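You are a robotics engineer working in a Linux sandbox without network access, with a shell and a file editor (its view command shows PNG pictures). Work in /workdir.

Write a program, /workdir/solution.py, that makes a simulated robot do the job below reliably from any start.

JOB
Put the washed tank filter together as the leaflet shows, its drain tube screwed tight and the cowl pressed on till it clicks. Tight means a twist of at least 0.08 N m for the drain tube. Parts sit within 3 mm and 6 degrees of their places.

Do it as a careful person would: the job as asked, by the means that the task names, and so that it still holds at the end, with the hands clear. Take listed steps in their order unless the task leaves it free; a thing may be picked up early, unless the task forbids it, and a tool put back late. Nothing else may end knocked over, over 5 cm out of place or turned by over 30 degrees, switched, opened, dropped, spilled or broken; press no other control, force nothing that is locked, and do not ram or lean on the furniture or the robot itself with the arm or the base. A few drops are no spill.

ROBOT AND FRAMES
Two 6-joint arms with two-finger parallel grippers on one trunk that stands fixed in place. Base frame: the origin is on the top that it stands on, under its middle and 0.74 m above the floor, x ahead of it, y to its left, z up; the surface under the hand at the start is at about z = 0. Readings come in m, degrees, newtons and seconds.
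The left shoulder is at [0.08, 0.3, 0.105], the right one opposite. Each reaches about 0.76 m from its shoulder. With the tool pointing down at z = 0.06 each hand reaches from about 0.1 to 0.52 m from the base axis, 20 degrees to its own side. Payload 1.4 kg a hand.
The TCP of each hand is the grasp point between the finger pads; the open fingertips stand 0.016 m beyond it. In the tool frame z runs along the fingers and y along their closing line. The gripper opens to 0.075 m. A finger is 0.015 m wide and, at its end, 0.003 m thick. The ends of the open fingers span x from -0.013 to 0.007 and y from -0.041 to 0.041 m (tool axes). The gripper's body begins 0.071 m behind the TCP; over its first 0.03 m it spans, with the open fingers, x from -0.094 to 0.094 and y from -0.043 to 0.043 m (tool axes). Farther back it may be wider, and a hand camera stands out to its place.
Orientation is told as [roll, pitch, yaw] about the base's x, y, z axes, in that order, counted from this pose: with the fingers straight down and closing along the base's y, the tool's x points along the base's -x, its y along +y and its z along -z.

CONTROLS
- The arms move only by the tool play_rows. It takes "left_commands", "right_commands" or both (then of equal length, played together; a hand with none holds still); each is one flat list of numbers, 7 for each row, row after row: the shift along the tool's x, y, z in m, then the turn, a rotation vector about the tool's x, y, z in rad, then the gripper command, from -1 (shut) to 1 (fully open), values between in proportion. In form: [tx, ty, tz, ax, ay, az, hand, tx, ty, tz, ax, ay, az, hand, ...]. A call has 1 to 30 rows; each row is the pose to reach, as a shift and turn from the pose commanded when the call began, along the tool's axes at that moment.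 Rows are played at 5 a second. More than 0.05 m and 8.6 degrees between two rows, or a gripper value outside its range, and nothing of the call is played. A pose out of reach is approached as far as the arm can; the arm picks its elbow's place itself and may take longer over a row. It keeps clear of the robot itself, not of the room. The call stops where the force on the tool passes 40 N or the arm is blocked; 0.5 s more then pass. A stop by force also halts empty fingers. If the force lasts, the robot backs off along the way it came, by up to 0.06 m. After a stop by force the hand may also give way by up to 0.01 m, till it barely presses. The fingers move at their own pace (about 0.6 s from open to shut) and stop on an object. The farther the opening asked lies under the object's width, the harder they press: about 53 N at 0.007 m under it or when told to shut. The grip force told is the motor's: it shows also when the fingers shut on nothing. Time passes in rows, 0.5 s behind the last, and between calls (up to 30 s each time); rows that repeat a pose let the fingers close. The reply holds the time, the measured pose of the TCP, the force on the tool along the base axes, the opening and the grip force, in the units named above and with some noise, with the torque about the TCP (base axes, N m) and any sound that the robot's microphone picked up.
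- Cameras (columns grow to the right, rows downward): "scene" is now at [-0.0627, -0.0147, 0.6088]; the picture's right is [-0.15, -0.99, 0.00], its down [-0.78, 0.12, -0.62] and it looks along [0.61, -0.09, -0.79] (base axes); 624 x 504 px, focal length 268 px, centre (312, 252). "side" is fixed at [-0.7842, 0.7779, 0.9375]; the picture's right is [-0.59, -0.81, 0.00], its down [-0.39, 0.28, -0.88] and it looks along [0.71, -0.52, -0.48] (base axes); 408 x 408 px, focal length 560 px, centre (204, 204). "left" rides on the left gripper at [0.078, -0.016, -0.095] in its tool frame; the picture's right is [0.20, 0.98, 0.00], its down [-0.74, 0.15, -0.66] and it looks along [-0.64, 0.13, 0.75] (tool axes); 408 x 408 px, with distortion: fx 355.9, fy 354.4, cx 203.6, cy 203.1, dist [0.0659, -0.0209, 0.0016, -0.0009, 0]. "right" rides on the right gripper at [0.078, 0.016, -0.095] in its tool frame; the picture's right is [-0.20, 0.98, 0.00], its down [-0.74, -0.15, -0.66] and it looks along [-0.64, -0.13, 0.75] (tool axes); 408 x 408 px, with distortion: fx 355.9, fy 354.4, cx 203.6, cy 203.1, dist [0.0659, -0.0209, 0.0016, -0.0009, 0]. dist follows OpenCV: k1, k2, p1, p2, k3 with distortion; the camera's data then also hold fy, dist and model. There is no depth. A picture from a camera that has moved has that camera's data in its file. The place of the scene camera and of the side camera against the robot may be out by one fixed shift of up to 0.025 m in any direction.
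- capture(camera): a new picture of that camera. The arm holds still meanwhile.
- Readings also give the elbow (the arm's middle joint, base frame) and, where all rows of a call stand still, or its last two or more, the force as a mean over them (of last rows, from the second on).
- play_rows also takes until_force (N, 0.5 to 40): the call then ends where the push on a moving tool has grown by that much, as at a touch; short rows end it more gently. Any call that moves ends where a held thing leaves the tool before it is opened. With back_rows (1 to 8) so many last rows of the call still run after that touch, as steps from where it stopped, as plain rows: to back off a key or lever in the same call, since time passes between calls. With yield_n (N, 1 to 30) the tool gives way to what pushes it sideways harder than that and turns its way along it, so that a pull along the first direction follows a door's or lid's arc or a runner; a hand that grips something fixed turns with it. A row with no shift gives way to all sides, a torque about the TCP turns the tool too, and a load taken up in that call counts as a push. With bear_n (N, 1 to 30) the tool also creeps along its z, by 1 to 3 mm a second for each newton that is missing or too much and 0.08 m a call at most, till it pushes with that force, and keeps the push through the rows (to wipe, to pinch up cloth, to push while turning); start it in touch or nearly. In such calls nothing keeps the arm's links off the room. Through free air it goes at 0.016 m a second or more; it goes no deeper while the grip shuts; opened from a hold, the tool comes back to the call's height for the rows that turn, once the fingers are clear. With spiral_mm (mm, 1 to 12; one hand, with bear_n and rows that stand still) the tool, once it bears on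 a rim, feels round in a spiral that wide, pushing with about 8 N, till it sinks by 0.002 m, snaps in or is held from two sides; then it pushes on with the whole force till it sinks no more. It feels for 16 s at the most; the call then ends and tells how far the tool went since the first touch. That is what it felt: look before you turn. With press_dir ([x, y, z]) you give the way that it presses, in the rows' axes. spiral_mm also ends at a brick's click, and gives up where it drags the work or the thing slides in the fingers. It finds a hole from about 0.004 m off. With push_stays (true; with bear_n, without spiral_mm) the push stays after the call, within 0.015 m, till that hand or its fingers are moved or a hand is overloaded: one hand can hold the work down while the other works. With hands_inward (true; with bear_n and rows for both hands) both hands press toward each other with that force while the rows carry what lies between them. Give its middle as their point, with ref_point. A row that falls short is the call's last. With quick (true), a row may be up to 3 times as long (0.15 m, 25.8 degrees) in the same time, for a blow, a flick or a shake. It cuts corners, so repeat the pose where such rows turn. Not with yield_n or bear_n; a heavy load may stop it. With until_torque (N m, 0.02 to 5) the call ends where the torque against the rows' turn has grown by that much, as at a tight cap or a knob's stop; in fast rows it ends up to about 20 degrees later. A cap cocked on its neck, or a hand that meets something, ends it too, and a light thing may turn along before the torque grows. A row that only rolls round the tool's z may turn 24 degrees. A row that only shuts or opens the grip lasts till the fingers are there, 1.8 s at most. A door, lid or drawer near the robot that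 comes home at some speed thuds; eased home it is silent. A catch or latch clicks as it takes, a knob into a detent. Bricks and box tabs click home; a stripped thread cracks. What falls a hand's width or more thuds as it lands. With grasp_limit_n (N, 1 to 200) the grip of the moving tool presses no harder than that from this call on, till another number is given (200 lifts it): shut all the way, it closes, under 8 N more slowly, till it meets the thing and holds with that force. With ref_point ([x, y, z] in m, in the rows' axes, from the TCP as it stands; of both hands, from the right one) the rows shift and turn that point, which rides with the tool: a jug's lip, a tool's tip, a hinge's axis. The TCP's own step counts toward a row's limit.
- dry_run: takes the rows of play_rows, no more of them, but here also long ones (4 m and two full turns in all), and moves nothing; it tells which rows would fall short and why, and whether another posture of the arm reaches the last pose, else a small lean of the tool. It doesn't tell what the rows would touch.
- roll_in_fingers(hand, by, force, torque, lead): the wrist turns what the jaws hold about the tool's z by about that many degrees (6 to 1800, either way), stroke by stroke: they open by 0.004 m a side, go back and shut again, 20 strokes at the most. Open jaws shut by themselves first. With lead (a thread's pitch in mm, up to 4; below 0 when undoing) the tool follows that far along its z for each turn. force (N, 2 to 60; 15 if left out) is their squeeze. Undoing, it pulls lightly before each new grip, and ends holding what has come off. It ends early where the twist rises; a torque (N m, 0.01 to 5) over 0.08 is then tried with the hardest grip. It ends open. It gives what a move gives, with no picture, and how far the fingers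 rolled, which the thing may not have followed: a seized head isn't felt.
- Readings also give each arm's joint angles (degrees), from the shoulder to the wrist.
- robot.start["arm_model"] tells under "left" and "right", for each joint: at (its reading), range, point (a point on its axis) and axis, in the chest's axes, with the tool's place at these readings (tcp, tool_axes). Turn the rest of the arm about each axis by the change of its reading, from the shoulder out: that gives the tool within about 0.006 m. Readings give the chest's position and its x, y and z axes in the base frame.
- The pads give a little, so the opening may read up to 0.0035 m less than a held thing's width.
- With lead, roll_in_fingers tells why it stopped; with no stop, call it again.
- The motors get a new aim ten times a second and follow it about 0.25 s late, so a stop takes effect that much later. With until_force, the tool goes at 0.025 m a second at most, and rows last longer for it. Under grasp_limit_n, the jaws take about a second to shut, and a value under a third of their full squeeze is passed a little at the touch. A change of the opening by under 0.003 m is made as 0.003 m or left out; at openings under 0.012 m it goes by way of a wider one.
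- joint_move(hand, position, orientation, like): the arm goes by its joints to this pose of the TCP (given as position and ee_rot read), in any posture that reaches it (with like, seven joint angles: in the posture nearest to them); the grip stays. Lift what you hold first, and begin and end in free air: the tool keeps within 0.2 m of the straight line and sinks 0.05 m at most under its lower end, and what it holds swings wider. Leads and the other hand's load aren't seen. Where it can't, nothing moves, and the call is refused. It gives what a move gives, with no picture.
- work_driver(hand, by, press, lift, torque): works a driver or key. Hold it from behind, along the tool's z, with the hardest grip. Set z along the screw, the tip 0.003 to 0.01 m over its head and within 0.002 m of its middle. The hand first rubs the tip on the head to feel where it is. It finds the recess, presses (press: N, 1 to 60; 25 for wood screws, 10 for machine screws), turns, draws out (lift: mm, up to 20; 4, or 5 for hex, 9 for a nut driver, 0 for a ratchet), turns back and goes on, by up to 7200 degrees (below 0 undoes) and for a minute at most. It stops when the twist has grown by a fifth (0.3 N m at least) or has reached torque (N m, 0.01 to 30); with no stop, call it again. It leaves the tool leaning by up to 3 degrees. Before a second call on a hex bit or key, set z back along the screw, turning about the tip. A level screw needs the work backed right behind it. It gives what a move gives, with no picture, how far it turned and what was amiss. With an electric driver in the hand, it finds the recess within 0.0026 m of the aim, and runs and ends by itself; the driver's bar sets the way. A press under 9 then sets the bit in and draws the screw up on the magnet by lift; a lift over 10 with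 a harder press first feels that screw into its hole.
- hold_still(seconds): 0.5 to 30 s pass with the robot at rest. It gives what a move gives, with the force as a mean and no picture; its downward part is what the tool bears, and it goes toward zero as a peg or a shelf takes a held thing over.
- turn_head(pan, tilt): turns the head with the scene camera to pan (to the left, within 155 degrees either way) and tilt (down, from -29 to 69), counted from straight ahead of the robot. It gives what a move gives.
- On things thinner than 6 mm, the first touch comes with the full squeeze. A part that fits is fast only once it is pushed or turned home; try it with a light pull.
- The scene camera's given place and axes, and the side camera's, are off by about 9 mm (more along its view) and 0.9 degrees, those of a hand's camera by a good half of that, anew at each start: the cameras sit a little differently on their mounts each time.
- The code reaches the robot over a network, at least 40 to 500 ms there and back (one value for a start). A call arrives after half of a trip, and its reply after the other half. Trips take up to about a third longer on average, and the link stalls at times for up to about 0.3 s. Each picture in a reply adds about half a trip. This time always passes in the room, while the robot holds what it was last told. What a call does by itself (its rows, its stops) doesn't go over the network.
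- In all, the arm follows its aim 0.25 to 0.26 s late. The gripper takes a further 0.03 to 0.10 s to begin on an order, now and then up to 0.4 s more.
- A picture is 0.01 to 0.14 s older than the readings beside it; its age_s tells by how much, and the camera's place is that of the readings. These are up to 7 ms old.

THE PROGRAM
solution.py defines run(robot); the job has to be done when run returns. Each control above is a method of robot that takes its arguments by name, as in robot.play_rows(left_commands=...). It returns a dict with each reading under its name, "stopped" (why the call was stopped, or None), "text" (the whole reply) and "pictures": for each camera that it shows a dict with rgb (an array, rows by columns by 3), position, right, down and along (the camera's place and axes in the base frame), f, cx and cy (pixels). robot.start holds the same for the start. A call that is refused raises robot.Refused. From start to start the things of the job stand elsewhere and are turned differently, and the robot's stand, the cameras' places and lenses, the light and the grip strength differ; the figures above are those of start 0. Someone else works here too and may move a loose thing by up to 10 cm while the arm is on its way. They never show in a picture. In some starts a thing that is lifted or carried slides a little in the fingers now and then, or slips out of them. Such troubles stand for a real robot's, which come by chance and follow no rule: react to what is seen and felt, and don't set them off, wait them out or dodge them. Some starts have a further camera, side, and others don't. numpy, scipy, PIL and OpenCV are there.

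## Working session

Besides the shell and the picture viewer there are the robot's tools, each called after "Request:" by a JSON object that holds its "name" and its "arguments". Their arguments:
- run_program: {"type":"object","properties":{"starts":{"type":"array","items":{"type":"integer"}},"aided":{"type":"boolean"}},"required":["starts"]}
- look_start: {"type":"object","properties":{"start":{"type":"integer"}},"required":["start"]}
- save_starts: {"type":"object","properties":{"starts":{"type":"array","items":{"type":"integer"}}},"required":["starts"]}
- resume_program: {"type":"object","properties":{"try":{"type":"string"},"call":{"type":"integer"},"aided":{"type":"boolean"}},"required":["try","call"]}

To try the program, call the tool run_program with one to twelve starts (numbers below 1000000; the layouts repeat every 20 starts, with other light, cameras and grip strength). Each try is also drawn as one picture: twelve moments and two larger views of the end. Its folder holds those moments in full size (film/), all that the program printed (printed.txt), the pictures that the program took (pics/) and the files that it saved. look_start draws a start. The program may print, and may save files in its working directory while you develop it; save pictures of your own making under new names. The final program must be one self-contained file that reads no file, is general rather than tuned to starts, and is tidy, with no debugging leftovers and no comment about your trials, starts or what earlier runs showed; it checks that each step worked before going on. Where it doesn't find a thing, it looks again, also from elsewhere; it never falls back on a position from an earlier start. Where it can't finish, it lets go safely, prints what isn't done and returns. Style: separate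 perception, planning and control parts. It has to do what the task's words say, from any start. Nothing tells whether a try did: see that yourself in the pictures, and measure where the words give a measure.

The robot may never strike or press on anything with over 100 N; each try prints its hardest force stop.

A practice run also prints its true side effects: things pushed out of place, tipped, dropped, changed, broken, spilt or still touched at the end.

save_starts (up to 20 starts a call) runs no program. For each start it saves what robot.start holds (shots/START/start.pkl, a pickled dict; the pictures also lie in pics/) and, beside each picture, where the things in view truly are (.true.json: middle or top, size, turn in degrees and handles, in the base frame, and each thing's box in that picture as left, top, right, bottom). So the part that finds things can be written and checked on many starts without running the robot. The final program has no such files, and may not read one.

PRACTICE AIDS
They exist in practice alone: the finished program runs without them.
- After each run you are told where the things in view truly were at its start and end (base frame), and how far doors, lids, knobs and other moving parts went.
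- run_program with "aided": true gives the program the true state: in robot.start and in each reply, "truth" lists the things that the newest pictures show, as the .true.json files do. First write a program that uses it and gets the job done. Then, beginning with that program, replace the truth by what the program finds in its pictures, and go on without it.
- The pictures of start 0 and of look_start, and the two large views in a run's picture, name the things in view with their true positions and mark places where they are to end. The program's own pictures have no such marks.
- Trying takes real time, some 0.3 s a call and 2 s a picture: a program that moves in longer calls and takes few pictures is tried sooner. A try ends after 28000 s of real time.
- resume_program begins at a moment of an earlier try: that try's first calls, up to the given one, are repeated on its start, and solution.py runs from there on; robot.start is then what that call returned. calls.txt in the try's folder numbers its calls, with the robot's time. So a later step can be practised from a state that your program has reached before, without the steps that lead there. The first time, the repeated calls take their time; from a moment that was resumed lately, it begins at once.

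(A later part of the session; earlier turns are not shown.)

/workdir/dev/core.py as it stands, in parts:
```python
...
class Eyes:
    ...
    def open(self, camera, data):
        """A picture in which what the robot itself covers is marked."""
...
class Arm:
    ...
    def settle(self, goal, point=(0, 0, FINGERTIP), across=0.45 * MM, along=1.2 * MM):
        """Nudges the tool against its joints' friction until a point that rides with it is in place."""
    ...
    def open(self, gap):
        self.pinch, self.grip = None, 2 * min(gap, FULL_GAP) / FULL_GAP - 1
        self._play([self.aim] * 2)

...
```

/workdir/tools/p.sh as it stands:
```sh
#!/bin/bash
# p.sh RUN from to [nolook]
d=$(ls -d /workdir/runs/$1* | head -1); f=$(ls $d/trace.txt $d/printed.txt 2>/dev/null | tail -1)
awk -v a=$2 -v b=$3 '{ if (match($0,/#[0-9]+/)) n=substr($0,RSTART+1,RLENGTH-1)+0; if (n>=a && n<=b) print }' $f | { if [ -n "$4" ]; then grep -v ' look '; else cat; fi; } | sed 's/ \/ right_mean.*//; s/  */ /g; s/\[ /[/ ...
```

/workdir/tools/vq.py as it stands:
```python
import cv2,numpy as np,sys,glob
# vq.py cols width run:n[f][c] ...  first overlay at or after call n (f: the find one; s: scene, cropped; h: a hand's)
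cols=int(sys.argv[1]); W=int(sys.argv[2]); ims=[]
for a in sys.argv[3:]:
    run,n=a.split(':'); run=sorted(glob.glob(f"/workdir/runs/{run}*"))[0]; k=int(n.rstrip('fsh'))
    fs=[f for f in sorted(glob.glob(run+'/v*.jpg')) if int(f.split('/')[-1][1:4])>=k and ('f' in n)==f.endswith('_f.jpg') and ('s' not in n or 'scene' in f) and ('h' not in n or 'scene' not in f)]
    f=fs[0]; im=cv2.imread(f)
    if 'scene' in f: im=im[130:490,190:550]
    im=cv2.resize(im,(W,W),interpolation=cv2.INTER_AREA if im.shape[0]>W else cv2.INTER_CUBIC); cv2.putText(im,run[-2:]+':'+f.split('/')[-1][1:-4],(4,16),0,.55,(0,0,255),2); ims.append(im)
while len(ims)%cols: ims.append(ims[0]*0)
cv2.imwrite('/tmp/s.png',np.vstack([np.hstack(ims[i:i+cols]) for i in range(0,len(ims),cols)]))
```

View /tmp/s.png

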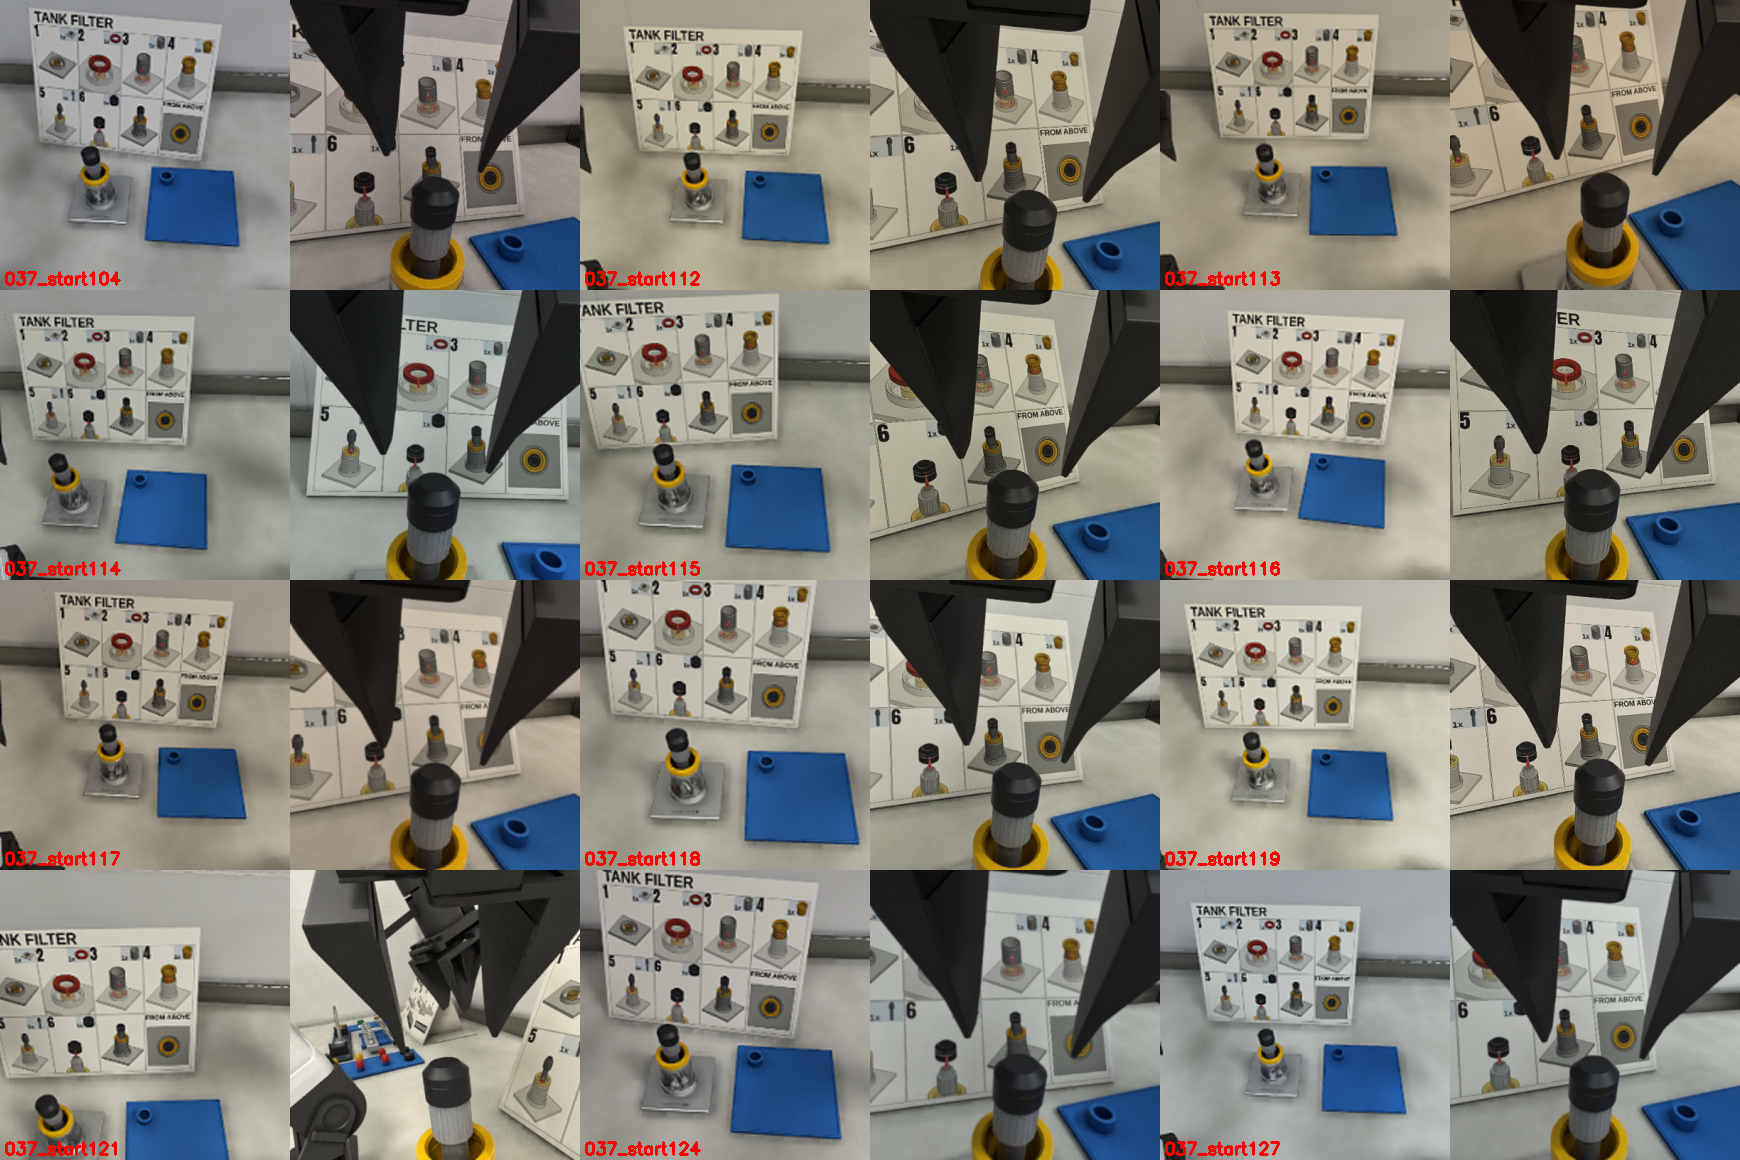

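```bash
cd /workdir && python3 tools/vq.py 5 340 037_start116:165h 037_start116:196h 037_start116:201h 037_start116:266h 037_start116:263s 037_start119:196h 037_start119:200h 037_start127:190h 037_start127:208h 037_start127:211h; W=170 tools/p.sh 037_start116 140 196 | grep -v "mesh on sump\|basket on sump" | cut -c1-170; echo; W=170 tools/p.sh 037_start127 165 262 | grep -v "mesh on sump\|basket on sump\|settle" | cut -c1-170
```

```text
 #140 left press(2) at [318.03 138.53 113.44] miss [-0.4 0.49 0.05 -0.22 -0.05 -0.03] F [4.6, -2.7, 1.5] Tz -0.01 gap 56.8 16.5
 #141 look left corr [-0.09 0.13 0.14]: basket q0.83 n277 s0 | sump q0.63 n154 s1 | board q0.91 n47 s1 | mesh q0.70 n90 s2 | tube q0.91 n56 s0
 #142 left open(1) at [318.13 138.66 113.58] F [-1.6, 0.1, -0.2] Tz -0.01 gap 73.7 0.1
 #143 left move(1) at [308.39 145.47 168.55] miss [0.41 0.48 1.28 -0.2 -0.33 -0.11] F [-0.6, 0.5, -0.3] Tz 0.01 gap 73.7 0.1
 #144 look left corr [0.03 -0.29 0.02]: basket q0.89 n240 s0 | board q0.84 n62 s0 | sump q0.67 n68 s0 | tube q0.80 n63 s0 | mesh q0.75 n66 s1
== #144 fit tube (263s)
 #145 look scene corr None: board q0.86 n115 s0 | basket q0.83 n65 s0 | sump q0.47 n125 s0 | tube q0.59 n75 s0 | cowl q0.81 n44 s0 | mesh q0.57 n40 s0
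GRASP tube lying right cost 5.0 tilt 90 h 110 q [26. 34. 83. 51. -6. 53.] home 0.5s
 #146 left travel(1) at [255.7 342.68 190.54] miss [-0.03 1.19 0.54 0.05 0.08 0.27] F [2.4, -1.7, 3.1] Tz 0.1 gap 73.7 0.1
 #147 right travel(1) at [278.6 -100.86 152.3] miss [3. 0.08 0.18 -0.1 -0.34 -0.71] F [-0.2, -1.4, -0.2] Tz -0.01 gap 75.0 0.1
 #148 look right corr [2.33 -5.5 -0.85]: board q0.86 n157 s6 | tube q0.61 n124 s4 | cowl q0.81 n85 s1 | sump q0.75 n16 s0
 #149 right travel(1) at [262.6 56.89 138.32] miss [-0.47 0.06 0.86 0.26 0.29 0.2] F [-0.6, -1.7, -0.7] Tz -0.02 gap 75.0 0.1
 #150 look right corr [-1. -0.94 -1.21]: basket q0.76 n189 s1 | sump q0.45 n219 s2 | board q0.87 n30 s3 | mesh q0.48 n77 s7
 #151 right open(1) at [261.6 55.95 137.01] F [0.2, -0.4, 0.8] Tz -0.03 gap 47.0 0.1
 #152 right travel(1) at [418.95 -79.06 86.38] miss [-0.69 0.2 -0.05 0.09 -0.08 0.42] F [-6.1, -2.4, -2.9] Tz 0.0 gap 47.0 0.1
 #153 look right corr [-1.58 -0.34 3.21]: board q0.97 n56 s2 | tube q0.62 n139 s8
 #154 right move(1) at [422.94 -74.87 46.26] miss [-0.35 -0.23 -0.34 0.01 0.06 -0.] F [-0.5, -0.4, -0.7] Tz 0.01 gap 47.0 0.0
 #155 look right corr [-0.95 0.12 0.25]: board q0.98 n61 s0 | tube q0.76 n198 s1
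 #156 right move(1) at [424.55 -72.53 32.56] miss [-0.22 0.33 -0.48 -0.1 0.1 -0.15] F [-0.4, 0.1, -0.9] Tz -0.01 gap 47.0 0.0
 #156 right settle(0) at [424.55 -72.53 32.56] miss [-0.22 0.33 -0.48 -0.1 0.1 -0.15] F [-0.4, 0.1, -0.9] Tz -0.01 gap 47.0 0.0
 #157 look right corr [-0.24 0.12 -0.19]: board q0.94 n78 s1 | tube q0.78 n229 s1
 #158 right grasp(1) at [424.21 -72.31 32.37] F [-0.9, -0.6, -1.0] Tz -0.01 gap 28.8 30.5
 #159 look right corr [0.02 -0.05 0.07]: board q0.96 n87 s1 | tube q0.82 n149 s0
 tube on sump [11.47 -147.89 17.43] axis [0.88 -0.48 0.05] in hand [109.34 -0.51 9.31] axis [-1. 0. -0.]
 #160 right move(1) at [422.93 -73.03 61.89] miss [-1.3 -0.67 -5.56 -0.2 0.49 0.04] F [4.3, 2.4, -0.3] Tz 0.02 gap 28.8 30.0
 #161 look right corr [-0.14 -0.05 -0.09]: board q0.97 n63 s0 | tube q0.78 n149 s0
 tube on sump [9.87 -148.74 47.55] axis [0.88 -0.48 0.05] in hand [109.32 -0.46 9.23] axis [-1. 0. 0.]
== #161 put tube (286s)
 #163 right travel(2) at [312.38 121.03 233.91] miss [1.33 -2.27 -0.86 -0.37 0.11 -0.27] F [0.0, 1.3, -3.1] Tz -0.07 gap 28.5 30.3
 #164 look scene corr None: basket q0.83 n43 s0 | board q0.98 n35 s0 | sump q0.46 n76 s0 | mesh q0.75 n24 s0
 #165 look right corr [-0. -0. 0.]: tube q0.85 n140 s4
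 tube on sump [4.41 3.92 124.57] axis [-2.15 -2.46] in hand [109.17 -0.2 16.8] axis [-1. 0. -0.06]
== #165 enter tube (293s)
 #166 right move(1) at [311.95 124.51 171.58] miss [1.38 1.88 1.13 0.33 -0.1 -0.01] F [-2.6, -4.8, -1.0] Tz 0.0 gap 28.5 30.5
 #167 look right corr [-0. -0. -0.]: tube q0.85 n139 s0
 tube on sump [0.1 3.51 61.61] axis [-0.14 -0.37] in hand [109.08 -0.23 16.98] axis [-1. 0. -0.06]
 #169 right settle(2) at [311.05 121.98 167.83] miss [0.58 -0.6 -0.06 0.21 0.09 -0.34] F [-3.2, -2.9, -1.4] Tz -0.03 gap 28.5 30.7
 #170 look right corr [-0. -0. -0.]: tube q0.85 n138 s0
 tube on sump [-1.1 0.67 57.84] axis [0.07 -0.22] in hand [109.05 -0.24 17.06] axis [-1. 0. -0.06]
 #174 right settle(4) at [310.63 122.67 168.53] miss [0.2 0.11 0.67 0.05 -0.18 0.09] F [-0.4, -0.7, -4.2] Tz -0.1 gap 28.5 30.2
 #175 right move(1) at [310.24 122.17 155.35] miss [-0.2 -0.39 -1.01 -0.33 0.17 -0.04] F [-1.0, -1.3, -3.8] Tz -0.05 gap 28.5 30.2
 #176 look right corr [0.59 3.17 -5.72]: basket q0.68 n123 s13 | tube q0.81 n115 s0 | mesh q0.39 n29 s2
 tube on sump [-1.79 0.47 39.43] axis [-0. 1.25] in hand [109.01 -0.17 17.56] axis [-1. 0. -0.07]
== #176 enter tube (310s)
 #177 right move(1) at [311.26 123.14 145.67] miss [-1.43 0.67 2.61 0.31 0.17 0.36] F [-1.2, -0.3, 1.6] Tz 0.03 gap 28.5 31.0
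 #178 look right corr [0.98 -0.74 0.76]: basket q0.83 n98 s2 | tube q0.83 n107 s0 | mesh q0.47 n43 s1
 tube on sump [-0.59 0.86 36.43] axis [0.11 -0.4] in hand [109.01 -0.17 17.54] axis [-1. 0. -0.07]
 #181 right settle(3) at [312.07 122.56 142.09] miss [-0.56 0.22 1.53 0.08 -0.17 0.2] F [1.1, 0.6, -1.8] Tz 0.07 gap 28.5 30.3
 #182 look right corr [-0.21 0.39 -0.66]: basket q0.82 n141 s2 | tube q0.80 n98 s0 | mesh!(0.36) q0.92 n61 s4
 tube on sump [-0.49 0.47 31.39] axis [-0.16 0.06] in hand [109.01 -0.18 17.57] axis [-1. 0. -0.07]
 #183 right settle(1) at [312.39 122.52 141.32] miss [-0.27 0.1 0.76 0.1 -0.01 0.19] F [1.5, 4.0, -2.2] Tz -0.07 gap 28.5 29.9
 #184 right move(1) at [312.56 123.49 135.7] miss [-0.1 1.07 5.15 0.81 -0.38 -0.] F [-0.1, 0.1, -1.5] Tz 0.02 gap 28.5 30.4
 #185 look right corr [-1.4 0.63 0.43]: basket q0.85 n133 s7 | tube q0.74 n85 s0 | mesh q0.84 n75 s3
 tube on sump [-0.77 3.39 26.31] axis [-0.34 -0.81] in hand [108.96 -0.12 17.5] axis [-1. 0. -0.07]
 #186 right move(1) at [311.84 122.37 141.01] miss [-0.74 0.04 -1.98 0.22 0.09 0.2] F [1.2, 4.0, -4.3] Tz -0.08 gap 28.5 30.2
 #187 look right corr [-0.03 0.19 -0.54]: basket q0.81 n148 s2 | tube q0.80 n95 s0 | mesh q0.76 n64 s1
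 tube on sump [-0.94 0.41 30.46] axis [0.07 -0.11] in hand [108.98 -0.14 17.49] axis [-1. 0. -0.07]
 #195 right settle(8) at [312.43 122.8 140.67] miss [-0.19 0.41 0.16 0.18 -0.07 0.1] F [-0.8, -0.6, -0.2] Tz 0.07 gap 28.5 30.6
 #196 look right corr [-0.32 -0.06 0.2]: basket q0.88 n140 s1 | tube q0.80 n96 s0 | mesh q0.81 n62 s1
 tube on sump [-0.35 0.73 30.88] axis [-0.08 -0.19] in hand [108.99 -0.15 17.48] axis [-1. 0. -0.07]

 #165 right travel(2) at [325.51 112.44 238.56] miss [0.37 -0.71 2.37 0.09 -0.05 -0.13] F [-0.2, -1.4, -1.6] Tz -0.01 gap 28.8 29.8
 #166 look scene corr None: basket q0.83 n65 s3 | board q0.79 n77 s0 | sump q0.48 n111 s1 | cowl q0.86 n44 s0 | mesh q0.63 n38 s0
 #167 look right corr [-0.01 -0. -0.]: tube q0.89 n113 s0
 tube on sump [-0.17 1.06 127.] axis [-0.29 -0.61] in hand [108.26 0.35 26.5] axis [-0.99 -0. -0.16]
== #167 enter tube (320s)
 #168 right move(1) at [327.6 112.39 171.37] miss [1.68 0.15 0.29 0.09 -0.13 -0.32] F [2.7, 3.8, -1.0] Tz -0.04 gap 28.8 30.5
 #169 look right corr [-0. -0. 0.]: tube q0.89 n113 s0
 tube on sump [1.97 0.31 60.01] axis [-0.2 -0.12] in hand [108.1 0.24 26.79] axis [-0.99 -0. -0.16]
 #178 look right corr [0. 0. 0.]: tube q0.88 n114 s0
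 tube on sump [0.78 1.28 59.91] axis [-0.21 -0.47] in hand [108.02 0.18 26.94] axis [-0.99 -0. -0.16]
 #187 right move(1) at [325.41 111.34 153.12] miss [-0.33 -0.69 -3.81 -0.74 0.33 -0.23] F [0.4, -0.5, 0.9] Tz 0.01 gap 28.6 34.6
 #188 find basket st in right span 0.01 -> q0.00 (0.0s)
 #188 look right corr [-0.79 -0.65 -5.81]: basket!(0.34) q0.48 n106 s8 | tube q0.85 n90 s0
 tube on sump [-0.2 0.19 35.76] axis [0.92 1.45] in hand [107.94 0.02 27.14] axis [-0.99 -0. -0.16]
== #188 enter tube (364s)
 #189 right move(1) at [322.76 107.51 142.21] miss [-0.31 -0.13 -2.1 -0.64 0.27 -0.09] F [-1.1, -1.5, -1.5] Tz 0.04 gap 28.6 34.0
 #190 find basket st in right span 0.01 -> q0.00 (0.0s)
 #190 look right corr [-0.12 0.09 -1.23]: basket!(0.36) q0.47 n149 s4 | tube q0.79 n79 s0
 tube on sump [1.52 2.39 29.52] axis [0.46 0.73] in hand [107.95 0.02 27.19] axis [-0.99 -0. -0.16]
 #195 find basket st in right span 0.01 -> q0.00 (0.0s)
 #195 look right corr [0. 0. 0.]: basket q0.32 n146 s9 | tube q0.71 n83 s0
 tube on sump [0.09 0.78 32.27] axis [-0.21 -0.19] in hand [107.94 -0.01 27.32] axis [-0.99 -0. -0.16]
 #203 right move(1) at [319.73 103.93 139.43] miss [-0.45 0.16 7.57 0.99 -0.44 0.18] F [-2.3, -3.0, 0.0] Tz -0.04 gap 28.6 34.1
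 #204 find basket st in right span 0.01 -> q0.00 (0.0s)
 #204 look right corr [-0.55 -0.7 -3.44]: basket!(0.34) q0.47 n150 s5 | tube q0.80 n72 s0
 tube on sump [1.12 3.1 24.65] axis [-0.42 -1.07] in hand [107.82 -0.24 28.53] axis [-0.98 0. -0.17]
 #205 right move(1) at [319.27 103.74 136.25] miss [0.46 1.53 4.2 0.74 -0.59 0.21] F [0.6, 0.6, 0.6] Tz -0.02 gap 28.6 34.6
 pressed: tip [3.32 6.96 132.05] F [0.12, 0.6, 4.96] [0.4, 0.8, 3.5] T [-0.05, 0.01, 0.0] lag [-0.05 1.43 1.15 3.89 0.06 -0.15]
 pressed: tip [3.4 7.56 133.48] F None [1.5, 1.1, 0.7] T [-0.03, 0.05, 0.0] lag [-0.02 0. 0.06 0.21 0.06 0.14]
 #207 right press(2) at [318.78 103.75 136.44] miss [-0.04 1.54 4.39 0.95 -0.68 0.19] F [1.5, 1.1, 0.7] Tz 0.0 gap 28.6 34.0
 #208 find basket st in right span 0.01 -> q0.00 (0.0s)
 #208 look right corr [-0.03 0.01 -0.11]: basket q0.48 n143 s1 | tube q0.79 n72 s0
 tube on sump [1.37 3.45 24.97] axis [-0.88 -0.97] in hand [107.82 -0.35 28.74] axis [-0.98 0. -0.18]
 pressed: tip [2.36 6.4 130.98] F [-0.48, -0.81, 7.0] [-1.8, -1.0, 7.0] T [0.02, 0.01, 0.0] lag [-0.06 2.67 1.7 8.16 0.26 -0.05]
 pressed: tip [4.11 6.18 134.04] F None [1.0, 1.9, 2.7] T [-0.07, -0.01, -0.06] lag [0.2 0.13 0.13 0.19 0.07 0.23]
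 #210 right press(2) at [319.64 102.3 136.83] miss [0.64 0.1 4.73 1.44 -1.23 0.21] F [1.0, 1.9, 2.7] Tz -0.06 gap 28.6 34.2
 #211 find basket st in right span 0.01 -> q0.00 (0.0s)
 #211 look right corr [-0.24 -0.03 -0.33]: basket q0.42 n143 s2 | tube q0.81 n71 s0
 tube on sump [1.6 3.44 25.29] axis [-1.12 -1.29] in hand [107.82 -0.28 28.48] axis [-0.98 0. -0.17]
Setback: the tube doesn't go home
== #211 recover (412s)
 #212 right move(1) at [319.39 100.56 228.44] miss [-0. -1.71 -7.56 -1.34 0.9 0.17] F [-1.6, -2.9, -2.3] Tz -0.04 gap 28.6 34.0
 #214 right travel(2) at [256.82 -340.97 188.81] miss [1.39 0.62 -1.19 0.02 0.23 0.31] F [3.2, -2.0, 2.1] Tz 0.08 gap 28.6 34.7
 #215 look scene corr None: basket!(0.42) q0.62 n106 s13 | board q0.86 n117 s0 | sump q0.49 n117 s1 | cowl q0.87 n44 s0 | mesh q0.38 n22 s0
 #216 left travel(1) at [256.32 155.98 185.06] miss [-0.74 -0.47 0.84 -0.17 0.11 -0.07] F [1.1, -0.4, 0.4] Tz 0.0 gap 74.2 0.1
 #217 look left corr [0.04 0.93 1.04]: basket!(0.45) q0.83 n177 s20 | board q0.95 n51 s2 | sump q0.56 n175 s1 | mesh q0.65 n57 s1 | cowl q0.87 n29 s1
 tube on sump [-159.93 -444.17 117.63] axis [0.81 -0.17 0.57] in hand [107.82 -0.28 28.48] axis [-0.98 0. -0.17]
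== #217 fit tube (429s)
== #217 put tube (429s)
 #218 left travel(1) at [255.7 340.69 188.64] miss [0.27 -0.89 -1.36 -0.01 0.19 -0.37] F [-2.5, -0.4, -4.6] Tz -0.08 gap 74.2 0.1
 #220 right travel(2) at [325.52 110.08 234.1] miss [0.52 -0.35 -2.67 -0.65 0.12 -0.15] F [-0.8, -1.9, -2.4] Tz 0.07 gap 28.6 34.3
 #221 look scene corr None: basket q0.85 n68 s0 | board q0.77 n82 s0 | sump q0.46 n112 s0 | cowl q0.87 n44 s0 | mesh q0.57 n27 s0
 #222 look right corr [-0. -0. -0.]: tube q0.89 n112 s0
 tube on sump [-1.52 -2.53 122.69] axis [-0.16 0.29] in hand [107.58 -0.38 29.39] axis [-0.98 0. -0.18]
== #222 enter tube (438s)
 #223 right move(1) at [326.85 111.88 172.47] miss [1.23 0.88 0.78 0.07 -0.07 0.02] F [0.7, 0.1, 0.6] Tz 0.04 gap 28.6 34.2
 #224 look right corr [0. 0. 0.]: tube q0.89 n112 s0
 tube on sump [-0.31 0.06 61.15] axis [-0.12 -0.09] in hand [107.51 -0.44 29.53] axis [-0.98 0. -0.18]
 #226 look right corr [0. 0. 0.]: tube q0.89 n112 s0
 tube on sump [-1.47 -0.77 58.26] axis [-0. 0.06] in hand [107.47 -0.46 29.6] axis [-0.98 0. -0.18]
 #228 right move(1) at [327.05 111.56 158.65] miss [1.5 0.66 1.02 0.14 -0.35 -0.04] F [-0.9, -0.5, -0.9] Tz 0.03 gap 28.6 34.1
 #229 look right corr [-0. -0. -0.]: tube q0.84 n106 s0
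 tube on sump [0.53 -0. 47.43] axis [-0.41 -0.18] in hand [107.39 -0.54 29.78] axis [-0.98 0. -0.18]
== #229 enter tube (450s)
 #230 right move(1) at [328.4 111.1 144.43] miss [1.14 -0.77 0.14 -0.09 0.02 -0.29] F [-1.7, -1.9, -2.1] Tz -0.05 gap 28.6 34.4
 #231 look right corr [-2.82 -0.46 -2.99]: basket q0.54 n144 s4 | tube q0.80 n80 s0 | mesh q0.87 n59 s2
 tube on sump [-2.26 -1.39 29.98] axis [0.4 0.27] in hand [107.45 -0.52 29.67] axis [-0.98 0. -0.18]
 #237 look right corr [-0.02 -0.18 0.18]: basket q0.66 n128 s2 | tube q0.82 n77 s0 | mesh q0.86 n60 s5
 tube on sump [-0.65 -0.22 30.18] axis [-0.02 0.1] in hand [107.46 -0.5 29.64] axis [-0.98 0. -0.18]
 #246 right move(1) at [327.96 111.53 133.63] miss [1.04 -0.05 1.76 0.27 -0.3 -0.13] F [0.2, 1.0, -1.5] Tz -0.02 gap 28.6 33.8
 #247 look right corr [-1.28 0.46 -0.22]: basket q0.79 n128 s6 | mesh!(0.57) q0.75 n67 s1 | tube q0.79 n63 s0
 tube on sump [0.03 0.67 21.97] axis [-0.28 -0.2] in hand [107.64 -0.48 29.42] axis [-0.98 0. -0.18]
 #248 right move(1) at [326.86 112.34 133.2] miss [-0.2 0.62 1.21 0.19 -0.29 -0.02] F [-0.4, 0.6, -1.9] Tz -0.01 gap 28.6 34.4
 pressed: tip [2.46 6.22 126.71] F [0.06, 0.21, 2.65] [-0.3, -0.7, 2.8] T [0.01, 0.02, 0.02] lag [-0.09 1.25 1.13 3.18 0.04 -0.18]
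 pressed: tip [3.57 6.17 128.27] F None [-2.5, -3.2, -0.6] T [0.05, -0.03, -0.04] lag [0.09 0.04 0.09 0.13 -0.02 0.15]
 #250 right press(2) at [327.32 111.84 131.54] miss [0.26 0.12 -0.46 0.13 -0.09 -0.02] F [-2.5, -3.2, -0.6] Tz -0.04 gap 28.6 33.9
 #251 look right corr [-0.54 -0.31 0.37]: basket q0.81 n126 s3 | mesh q0.71 n60 s0 | tube q0.77 n61 s0
 tube on sump [0.28 0.83 20.39] axis [-0.37 -0.53] in hand [107.56 -0.45 30.2] axis [-0.98 0. -0.19]
 #252 right open(1) at [326.28 112.23 132.01] F [-0.6, -1.0, -0.2] Tz 0.01 gap 45.6 0.1
 #253 right move(1) at [301.3 67.9 144.83] miss [2.13 2.51 3.05 0.64 -0.52 -0.03] F [0.3, 1.2, -0.1] Tz 0.02 gap 45.6 0.1
 #254 look right corr [0.15 -0.47 -0.44]: basket q0.73 n90 s1 | tube q0.82 n106 s0 | mesh q0.77 n37 s0
 tube on sump [-0.32 0.68 20.14] axis [-0.27 -0.41] 
== #254 screw_tube (488s)
STROKES left tilt 12 angle 112 q [-34. 10. 90. 68. -0. -1.]
 #256 right travel(2) at [254.76 -341.29 191.35] miss [-0.67 0.29 1.35 -0.4 -0.18 0.13] F [-0.5, 0.8, -0.2] Tz -0.02 gap 45.6 0.1
 #257 left open(1) at [256.52 340.38 189.33] F [-0.6, -0.1, 0.0] Tz -0.05 gap 74.2 0.0
 #258 left travel(1) at [320.89 128.33 190.06] miss [0.88 1.23 -0.35 0.03 -0.08 0.11] F [1.1, 0.2, 0.0] Tz -0.03 gap 74.2 0.0
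 #259 look left corr [-0.1 0.12 0.81]: basket q0.87 n155 s0 | board q0.83 n82 s7 | tube q0.73 n118 s4 | sump q0.52 n40 s4 | mesh q0.61 n43 s4
 tube on sump [-1.05 -0.34 20.02] axis [0.16 0.17] 
 #260 left move(1) at [327.48 121.8 149.1] miss [0.14 -1.16 -1.08 0.05 0.09 -0.16] F [4.7, -2.5, 1.7] Tz 0.02 gap 74.2 0.1
 #261 look left corr [-0.95 -0.64 -0.06]: basket q0.86 n185 s8 | board q0.89 n66 s1 | tube q0.71 n137 s0 | sump q0.63 n80 s6 | mesh!(0.61) q0.73 n82 s1
 tube on sump [-0.99 -0.1 20.16] axis [0.14 0.08] 
 #262 left move(1) at [330.11 122.72 137.09] miss [0.33 1.32 0.54 0.03 0.13 0.19] F [-1.7, 1.1, -0.7] Tz 0.02 gap 74.2 0.1
```

View /tmp/s.png

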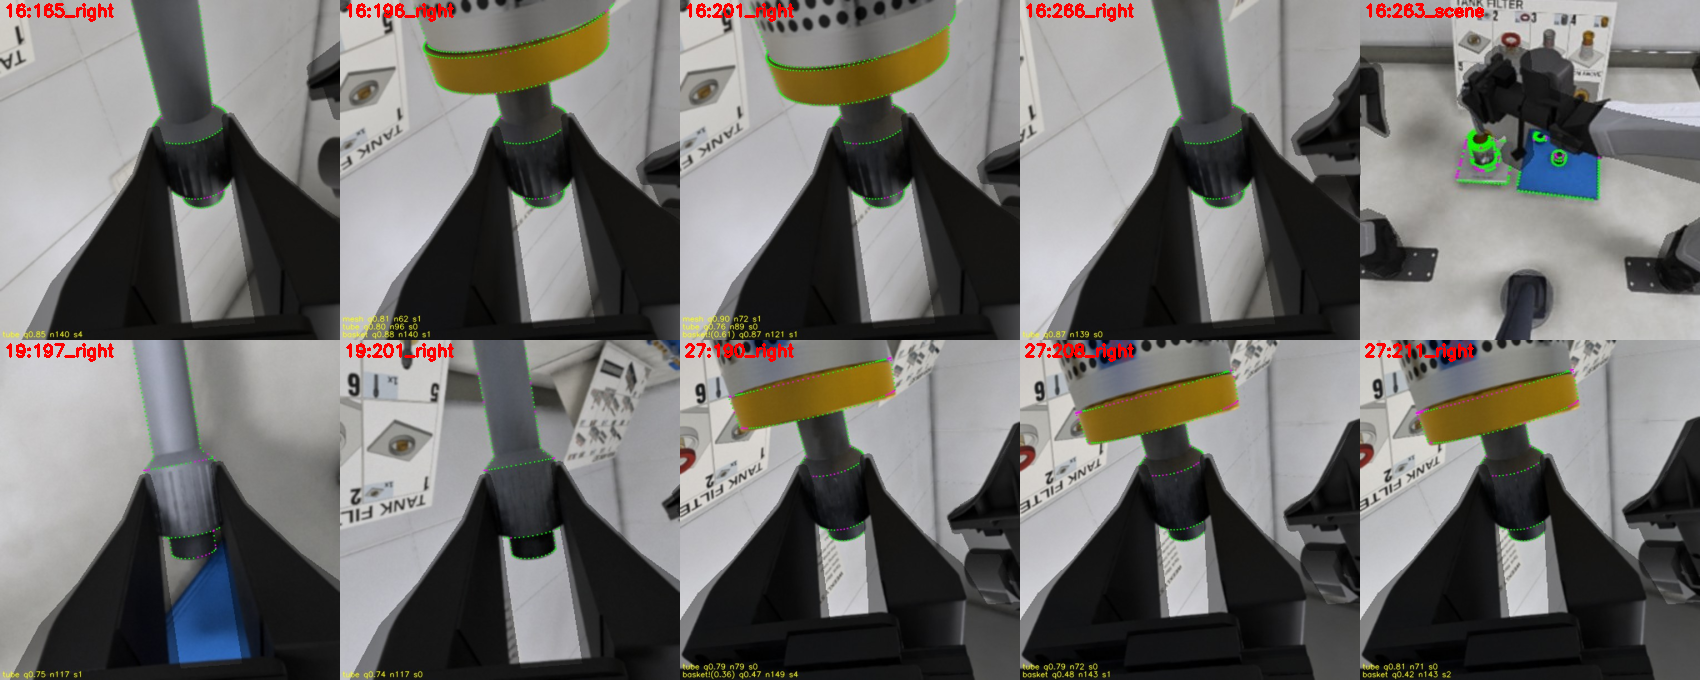

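```bash
cd /workdir && sed -n 1,234p src/2_models.py | grep -n "PARTS\|Lathe\|WALL\|sump\|tube\|basket" | head -40; sed -n '/^PARTS/,/^THINGS/p' src/2_models.py
```

```text
185:PARTS = {
187:    "basket": Part(Turned([(11, 0), (24.3, 0), (24.3, 41), (29, 41), (29, 51), (22.6, 51), (20.7, 49.4),
191:    "tube": Part(Turned([(0, 0), (10, 0), (10, 95), (15, 99.1), (15, 127), (9.8, 127), (9.8, 137.7), (8.5, 138.45),
197:WALL = Turned([(30.7, 10), (36, 10), (36, 28), (32.1, 28), (30.7, 25.5)], faint=(0,))
199:SLABS = {"board": BOARD, "sump": PLATE}
200:THINGS = {"board": Thing(BOARD, HOLDER), "sump": Thing(PLATE, WALL, BOSS), **PARTS}
203:STACK_RESTS = {"seal": (10, 28, 30), "mesh": (20, 28, 12), "basket": (50, 91, 30), "tube": (14, 54, 30), "cowl": (140, 153, 20)}
PARTS = {
    "seal": Part(Turned([(17, 0), (29, 0), (29, 10), (17, 10)], RED), 0),
    "basket": Part(Turned([(11, 0), (24.3, 0), (24.3, 41), (29, 41), (29, 51), (22.6, 51), (20.7, 49.4),
                           (20.7, 3), (11, 3)], YELLOW, faint=(0, 2, 7)), 6.5),
    "cowl": Part(Turned([(10, 0), (17, 0), (17, 19.7), (11.1, 26), (0, 26), (0, 12), (10, 12)], BLACK, faint=(6,)), 0),
    "mesh": Part(Turned([(17, 0), (29, 0), (29, 70), (25.4, 70), (25.4, 3), (17, 3)], STEEL, faint=(0, 4, 5)), 0),
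    "tube": Part(Turned([(0, 0), (10, 0), (10, 95), (15, 99.1), (15, 127), (9.8, 127), (9.8, 137.7), (8.5, 138.45),
                         (7.6, 138.45), (0, 138.45)], GREY, faint=(2, 5, 7)), 2.9),
}
BOARD = Slab([(99.5, 0), (99.8, 1.6), (100, 7), (98.5, 8.2)], BLUE)
HOLDER = Turned([(11.5, 8), (16, 8), (16, 28), (11.5, 28)], faint=(0, 1), at=(58, 62, 0))
PLATE = Slab([(64.5, 0), (65, 1), (65, 9), (64, 10)])
WALL = Turned([(30.7, 10), (36, 10), (36, 28), (32.1, 28), (30.7, 25.5)], faint=(0,))
BOSS = Turned([(10.6, 10), (15.7, 10), (15.7, 28), (11.8, 28), (10.6, 26.3)], YELLOW, faint=(0,))
SLABS = {"board": BOARD, "sump": PLATE}
THINGS = {"board": Thing(BOARD, HOLDER), "sump": Thing(PLATE, WALL, BOSS), **PARTS}
```

```bash
cd /workdir && W=170 tools/p.sh 037_start119 180 330 | grep -v "mesh on sump\|basket on sump" | grep "tube on\|Setback\|==\|GRASP\|look" | cut -c1-150 | head -90; cat > tools/offers.py <<'EOF'
# offers.py RUN...  how many offers each opening took, by part and tilt of the hold
import re,glob,sys,collections
c=collections.defaultdict(list)
for r in sys.argv[1:]:
    for d in sorted(glob.glob(f'/workdir/runs/{r}_*')):
        tilt=None; cur=None
        for l in open(d+'/trace.txt'):
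            m=re.match(r'GRASP (\w+) (\w+) (\w+)',l)
            if m: kind=m[1],m[2]; k=0
            if l.startswith('=='):
                if ' put ' in l: k=0
                cur=None
                if ' enter ' in l: cur=c[kind+(k,)]; cur.append(0); k+=1
            elif cur is not None and ' settle(' in l: cur[-1]+=.5
for k,v in sorted(c.items()): print(k,' '.join('%g'%x for x in v))
EOF
python3 tools/offers.py 025 026 036 037
```

```text
 #180 look scene corr None: board q0.54 n88 s0 | cowl q0.11 n44 s0 | tube q0.49 n30 s0 | sump q0.52 n17 s0
GRASP tube lying right cost 3.4 tilt 60 h 106 q [44. 15. 121. 36. -27. 88.] home 0.8s
 #183 look right corr [12.68 -7.07 0.44]: board q0.87 n158 s8 | cowl!(0.26) q0.86 n86 s1
 #185 look right corr [-2.43 -3.62 -1.76]: basket q0.81 n184 s3 | sump q0.50 n218 s2 | mesh!(0.44) q0.54 n74 s1 | board q0.74 n18 s5
 #188 look right corr [5.44 -2.21 0.01]: tube q0.41 n112 s16 | board q0.25 n22 s4
 #190 look right corr [-0.75 -1.87 -2.08]: tube!(0.35) q0.59 n139 s1
 #193 look right corr [-1.92 0.55 -0.19]: tube q0.68 n156 s4
 #195 look right corr [0.04 0.01 0.08]: tube q0.70 n119 s0
 tube on sump [-219.97 -30. 12.86] axis [0.69 -0.72 0.03] in hand [96.45 -0.19 64.61] axis [-0.87 0. -0.5]
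 #197 look right corr [-0.02 -0.02 -0.01]: tube q0.75 n117 s1
 tube on sump [-218.98 -31.01 44.65] axis [0.69 -0.72 0.05] in hand [94.66 -0.39 66.92] axis [-0.86 0. -0.52]
== #197 put tube (390s)
 #200 look scene corr None: basket q0.81 n83 s0 | board q0.92 n96 s0 | sump q0.46 n116 s0 | cowl q0.86 n44 s0 | mesh q0.59 n39 s0
 #201 look right corr [-0.01 -0. -0.02]: tube q0.74 n117 s0
 tube on sump [-0.67 -0.4 127.09] axis [-0.09 -0.15] in hand [94.72 -0.23 66.79] axis [-0.86 0. -0.51]
== #201 enter tube (398s)
 #203 look right corr [-0. 0. -0.]: tube q0.71 n117 s0
 tube on sump [-1.54 1.93 60.12] axis [-0.14 -0.23] in hand [94.75 -0.24 66.78] axis [-0.86 0. -0.51]
Setback: something holds the right hand back
== #206 recover (409s)
 #210 look scene corr None: basket q0.86 n94 s0 | board q0.86 n118 s0 | sump q0.52 n123 s0 | cowl q0.87 n44 s0 | mesh q0.54 n38 s0
 #212 look left corr [0.14 -0.95 0.69]: basket q0.83 n181 s2 | board q0.89 n95 s4 | sump q0.67 n181 s2 | mesh q0.71 n65 s3 | cowl q0.91 n15 s0
 tube on sump [-144.45 -452.66 88.74] axis [31.33 -7.18] in hand [94.73 -0.25 66.78] axis [-0.86 0. -0.51]
== #212 fit tube (422s)
== #212 put tube (422s)
 #216 look scene corr None: basket q0.83 n83 s0 | board q0.90 n103 s0 | sump q0.45 n113 s0 | cowl q0.86 n44 s0 | mesh q0.64 n39 s0
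 #217 look right corr [-0.01 0. -0.03]: tube q0.75 n118 s0
 tube on sump [-1.88 -0.86 124.6] axis [0.05 0.25] in hand [95.03 0.12 66.37] axis [-0.86 0. -0.51]
== #217 enter tube (432s)
 #219 look right corr [0. 0. 0.]: tube q0.72 n118 s0
 tube on sump [-0.63 0.96 60.59] axis [-0.12 -0.14] in hand [95.02 0.09 66.38] axis [-0.86 0. -0.51]
Setback: something holds the right hand back
== #222 recover (443s)
 #226 look scene corr None: basket q0.86 n94 s0 | board q0.86 n118 s0 | sump q0.50 n123 s0 | cowl q0.87 n44 s0 | mesh q0.53 n40 s0
 #228 look left corr [0.33 -0.18 0.02]: basket q0.83 n175 s1 | board q0.88 n95 s2 | sump q0.66 n183 s1 | mesh q0.67 n65 s0 | cowl q0.90 n14 s0
 tube on sump [-143.7 -450.54 88.41] axis [31.02 -7.25] in hand [95.01 0.09 66.38] axis [-0.86 0. -0.51]
== #228 fit tube (456s)
== #233 locate tube (469s)
 #235 look scene corr None: basket q0.86 n94 s0 | board q0.86 n118 s0 | sump q0.50 n122 s0 | cowl q0.87 n44 s0 | mesh q0.53 n39 s0
 #237 look right corr [0.96 1.55 0.27]: tube!(0.41) q0.60 n164 s1
 #240 look right corr [-1.96 -1.54 -0.32]: tube q0.45 n181 s3
 #241 look scene corr None: basket q0.85 n94 s0 | board q0.85 n117 s0 | sump q0.52 n123 s0 | tube q0.67 n55 s2 | cowl q0.87 n44 s0 | mesh q0.55 n40 s0
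GRASP tube lying right cost 2.3 tilt 60 h 106 q [55. 5. 132. 62. 17. -32.] home 0.6s
 #244 look right corr [-2.65 -5.61 0.21]: tube q0.57 n112 s15
 #246 look right corr [-0.06 -0.9 0.19]: tube q0.54 n146 s7
 #248 look right corr [-0.28 -0.29 -0.16]: tube q0.57 n161 s1
 #250 look right corr [0. 0. -0.]: tube!(0.47) q0.59 n119 s0
 tube on sump [-147.2 -458.9 12.52] axis [0. 1. 0.06] in hand [96.89 -0.24 61.35] axis [-0.88 0. -0.48]
 #252 look right corr [0. 0. 0.]: tube q0.63 n119 s0
 tube on sump [-145.88 -457.09 45.69] axis [0. 1. 0.06] in hand [97.23 -0.21 60.88] axis [-0.88 0. -0.48]
== #252 put tube (530s)
 #255 look scene corr None: basket q0.83 n82 s0 | board q0.89 n100 s0 | sump q0.45 n115 s0 | cowl q0.86 n44 s0 | mesh q0.66 n40 s0
 #256 look right corr [-0.01 0. 0.02]: tube q0.73 n118 s0
 tube on sump [-3.75 -0.94 124.08] axis [-0.03 -0.] in hand [96.84 0.04 61.37] axis [-0.88 0. -0.48]
== #256 enter tube (539s)
 #258 look right corr [0. -0. -0.]: tube q0.71 n117 s0
 tube on sump [-0.18 1.39 58.99] axis [-0.02 -0.08] in hand [96.62 0.05 61.68] axis [-0.87 0. -0.49]
 #267 look right corr [0. -0. -0.]: tube q0.70 n117 s0
 tube on sump [-0.81 1.14 59.1] axis [-0.11 -0.33] in hand [96.55 0.06 61.77] axis [-0.87 0. -0.49]
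 #277 look right corr [-3.4 1.87 -4.04]: basket q0.78 n215 s4 | tube q0.71 n111 s0
 tube on sump [-3.53 -2.75 37.79] axis [0.22 1.75] in hand [97.67 0.02 60.18] axis [-0.88 0. -0.47]
== #277 enter tube (587s)
 #279 look right corr [-0.82 0.71 0.19]: basket q0.59 n255 s2 | tube q0.68 n99 s0 | mesh q0.44 n66 s2
 tube on sump [-2.7 -2.96 28.93] axis [0.56 0.44] in hand [97.6 0.02 60.3] axis [-0.88 0. -0.47]
Setback: something holds the right hand back
== #282 recover (601s)
 #286 look scene corr None: basket q0.80 n93 s0 | board q0.87 n118 s0 | sump q0.44 n123 s0 | cowl q0.87 n44 s0 | mesh q0.54 n40 s0
 #288 look left corr [0.93 0.96 0.07]: basket q0.86 n172 s2 | board!(0.70) q0.88 n95 s0 | sump q0.62 n180 s14 | mesh q0.69 n68 s1 | cowl q0.52 n14 s1
 tube on sump [-146.86 -448.2 96.35] axis [33.38 -7.32] in hand [97.6 0.02 60.3] axis [-0.88 0. -0.47]
== #288 fit tube (616s)
== #288 put tube (616s)
 #292 look scene corr None: basket q0.78 n84 s0 | board q0.88 n103 s3 | sump q0.38 n116 s0 | cowl q0.86 n44 s0 | mesh q0.63 n39 s0
 #293 look right corr [0. 0. 0.]: tube q0.70 n115 s0
 tube on sump [0.14 0.21 128.25] axis [-0.63 -0.6] in hand [97.28 0.02 60.76] axis [-0.88 0. -0.48]
== #293 enter tube (627s)
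 #295 look right corr [-0. -0. -0.]: tube q0.71 n115 s0
 tube on sump [-2.34 -1.81 57.88] axis [0.18 0.47] in hand [97.02 0.04 61.11] axis [-0.88 0. -0.48]
 #303 look right corr [0. -0. -0.]: tube q0.69 n115 s0
 tube on sump [-1.78 -0.3 56.31] axis [-0.04 0.03] in hand [96.89 0.04 61.29] axis [-0.88 0. -0.48]
 #305 look right corr [-0.76 0.33 -0.96]: basket q0.81 n157 s0 | tube q0.70 n115 s0
 tube on sump [-3.97 -2.74 43.69] axis [0.55 0.78] in hand [97.67 0.07 60.19] axis [-0.88 0. -0.47]
== #305 enter tube (643s)
 #307 look right corr [-1.24 -0.09 0.05]: basket q0.67 n233 s4 | tube q0.69 n100 s0 | mesh q0.53 n22 s4
 tube on sump [-0.78 -1.44 32.33] axis [-0.02 -0.02] in hand [97.62 0.09 60.27] axis [-0.88 0. -0.47]
 #312 look right corr [0.02 -0.4 0.34]: basket q0.63 n242 s2 | tube q0.66 n100 s0 | mesh q0.41 n27 s2
 tube on sump [-0.53 -0.09 31.02] axis [-0.03 0.04] in hand [97.59 0.08 60.31] axis [-0.88 0. -0.47]
 #318 look right corr [-0.42 0.66 -0.13]: basket q0.63 n261 s1 | tube q0.69 n88 s0 | mesh q0.70 n60 s1
 tube on sump [0.85 2.99 25.07] axis [-0.63 -0.87] in hand [96.79 0.23 61.37] axis [-0.88 -0. -0.48]
 #322 look right corr [0.28 -0.28 -0.1]: basket q0.64 n258 s0 | mesh q0.57 n66 s3 | tube q0.69 n83 s0
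 tube on sump [-0.42 0.05 19.36] axis [-0.13 -0.23] in hand [96.56 0.08 61.95] axis [-0.87 0. -0.49]
('basket', 'upright', 0) 1 1 1 1 1 1 1 1 1 1 1 1 1 1 1 1 1 1 1 1 1 1 1 1 1 1 1 1 1 1 1 1 1 1 1 1 1 1 1 1 1 1 1 1
('cowl', 'upright', 0) 1 1 1 1 1 1 1 1 1 1 1 1 1 1 1 1 1 1 1 1 1 1 1 1 1 1 1 1 1 2 1 1 1 1 1 1 1 1 1 1 1 1 1
('mesh', 'upright', 0) 1 1 1 1 1 1 1 1 1 1 1 1 1 1 1 1 1 1 1 1 1 1 1 1 0 1 1 1 1 1 1 1 1 1 1 1 1 1 1 1 1 1 1 1 1
('seal', 'upright', 0) 1 1 1 1 1 1 1 1 1 1 1 1 1 1 1 1 1 1 1 1 1 1 1 1 1 1 1 1 1 1 1 1 1 1 1 1 1 1 1 1 1 1 1 1
('tube', 'lying', 0) 1 1 1 1 1 1 1 1 1 1 1 1 1 0 0 0 0 1 1 1 0 0 1 1 1 1 1
('tube', 'lying', 1) 1 1 4 1 1 1 1 1 1 1 6 1 1 1 1 0 1 2 1 1
('tube', 'upright', 0) 1 1 1 1 1 1 1 1 1 1 1 1 1 1 1 1 1 1 1 1 1 1 1 1 1 1 1
('tube', 'upright', 1) 1 1 1 1 1 1 1 1 1 1 1 1 1 1 1 1 1 1 1 1 1 1 1 1 1 1 1
```

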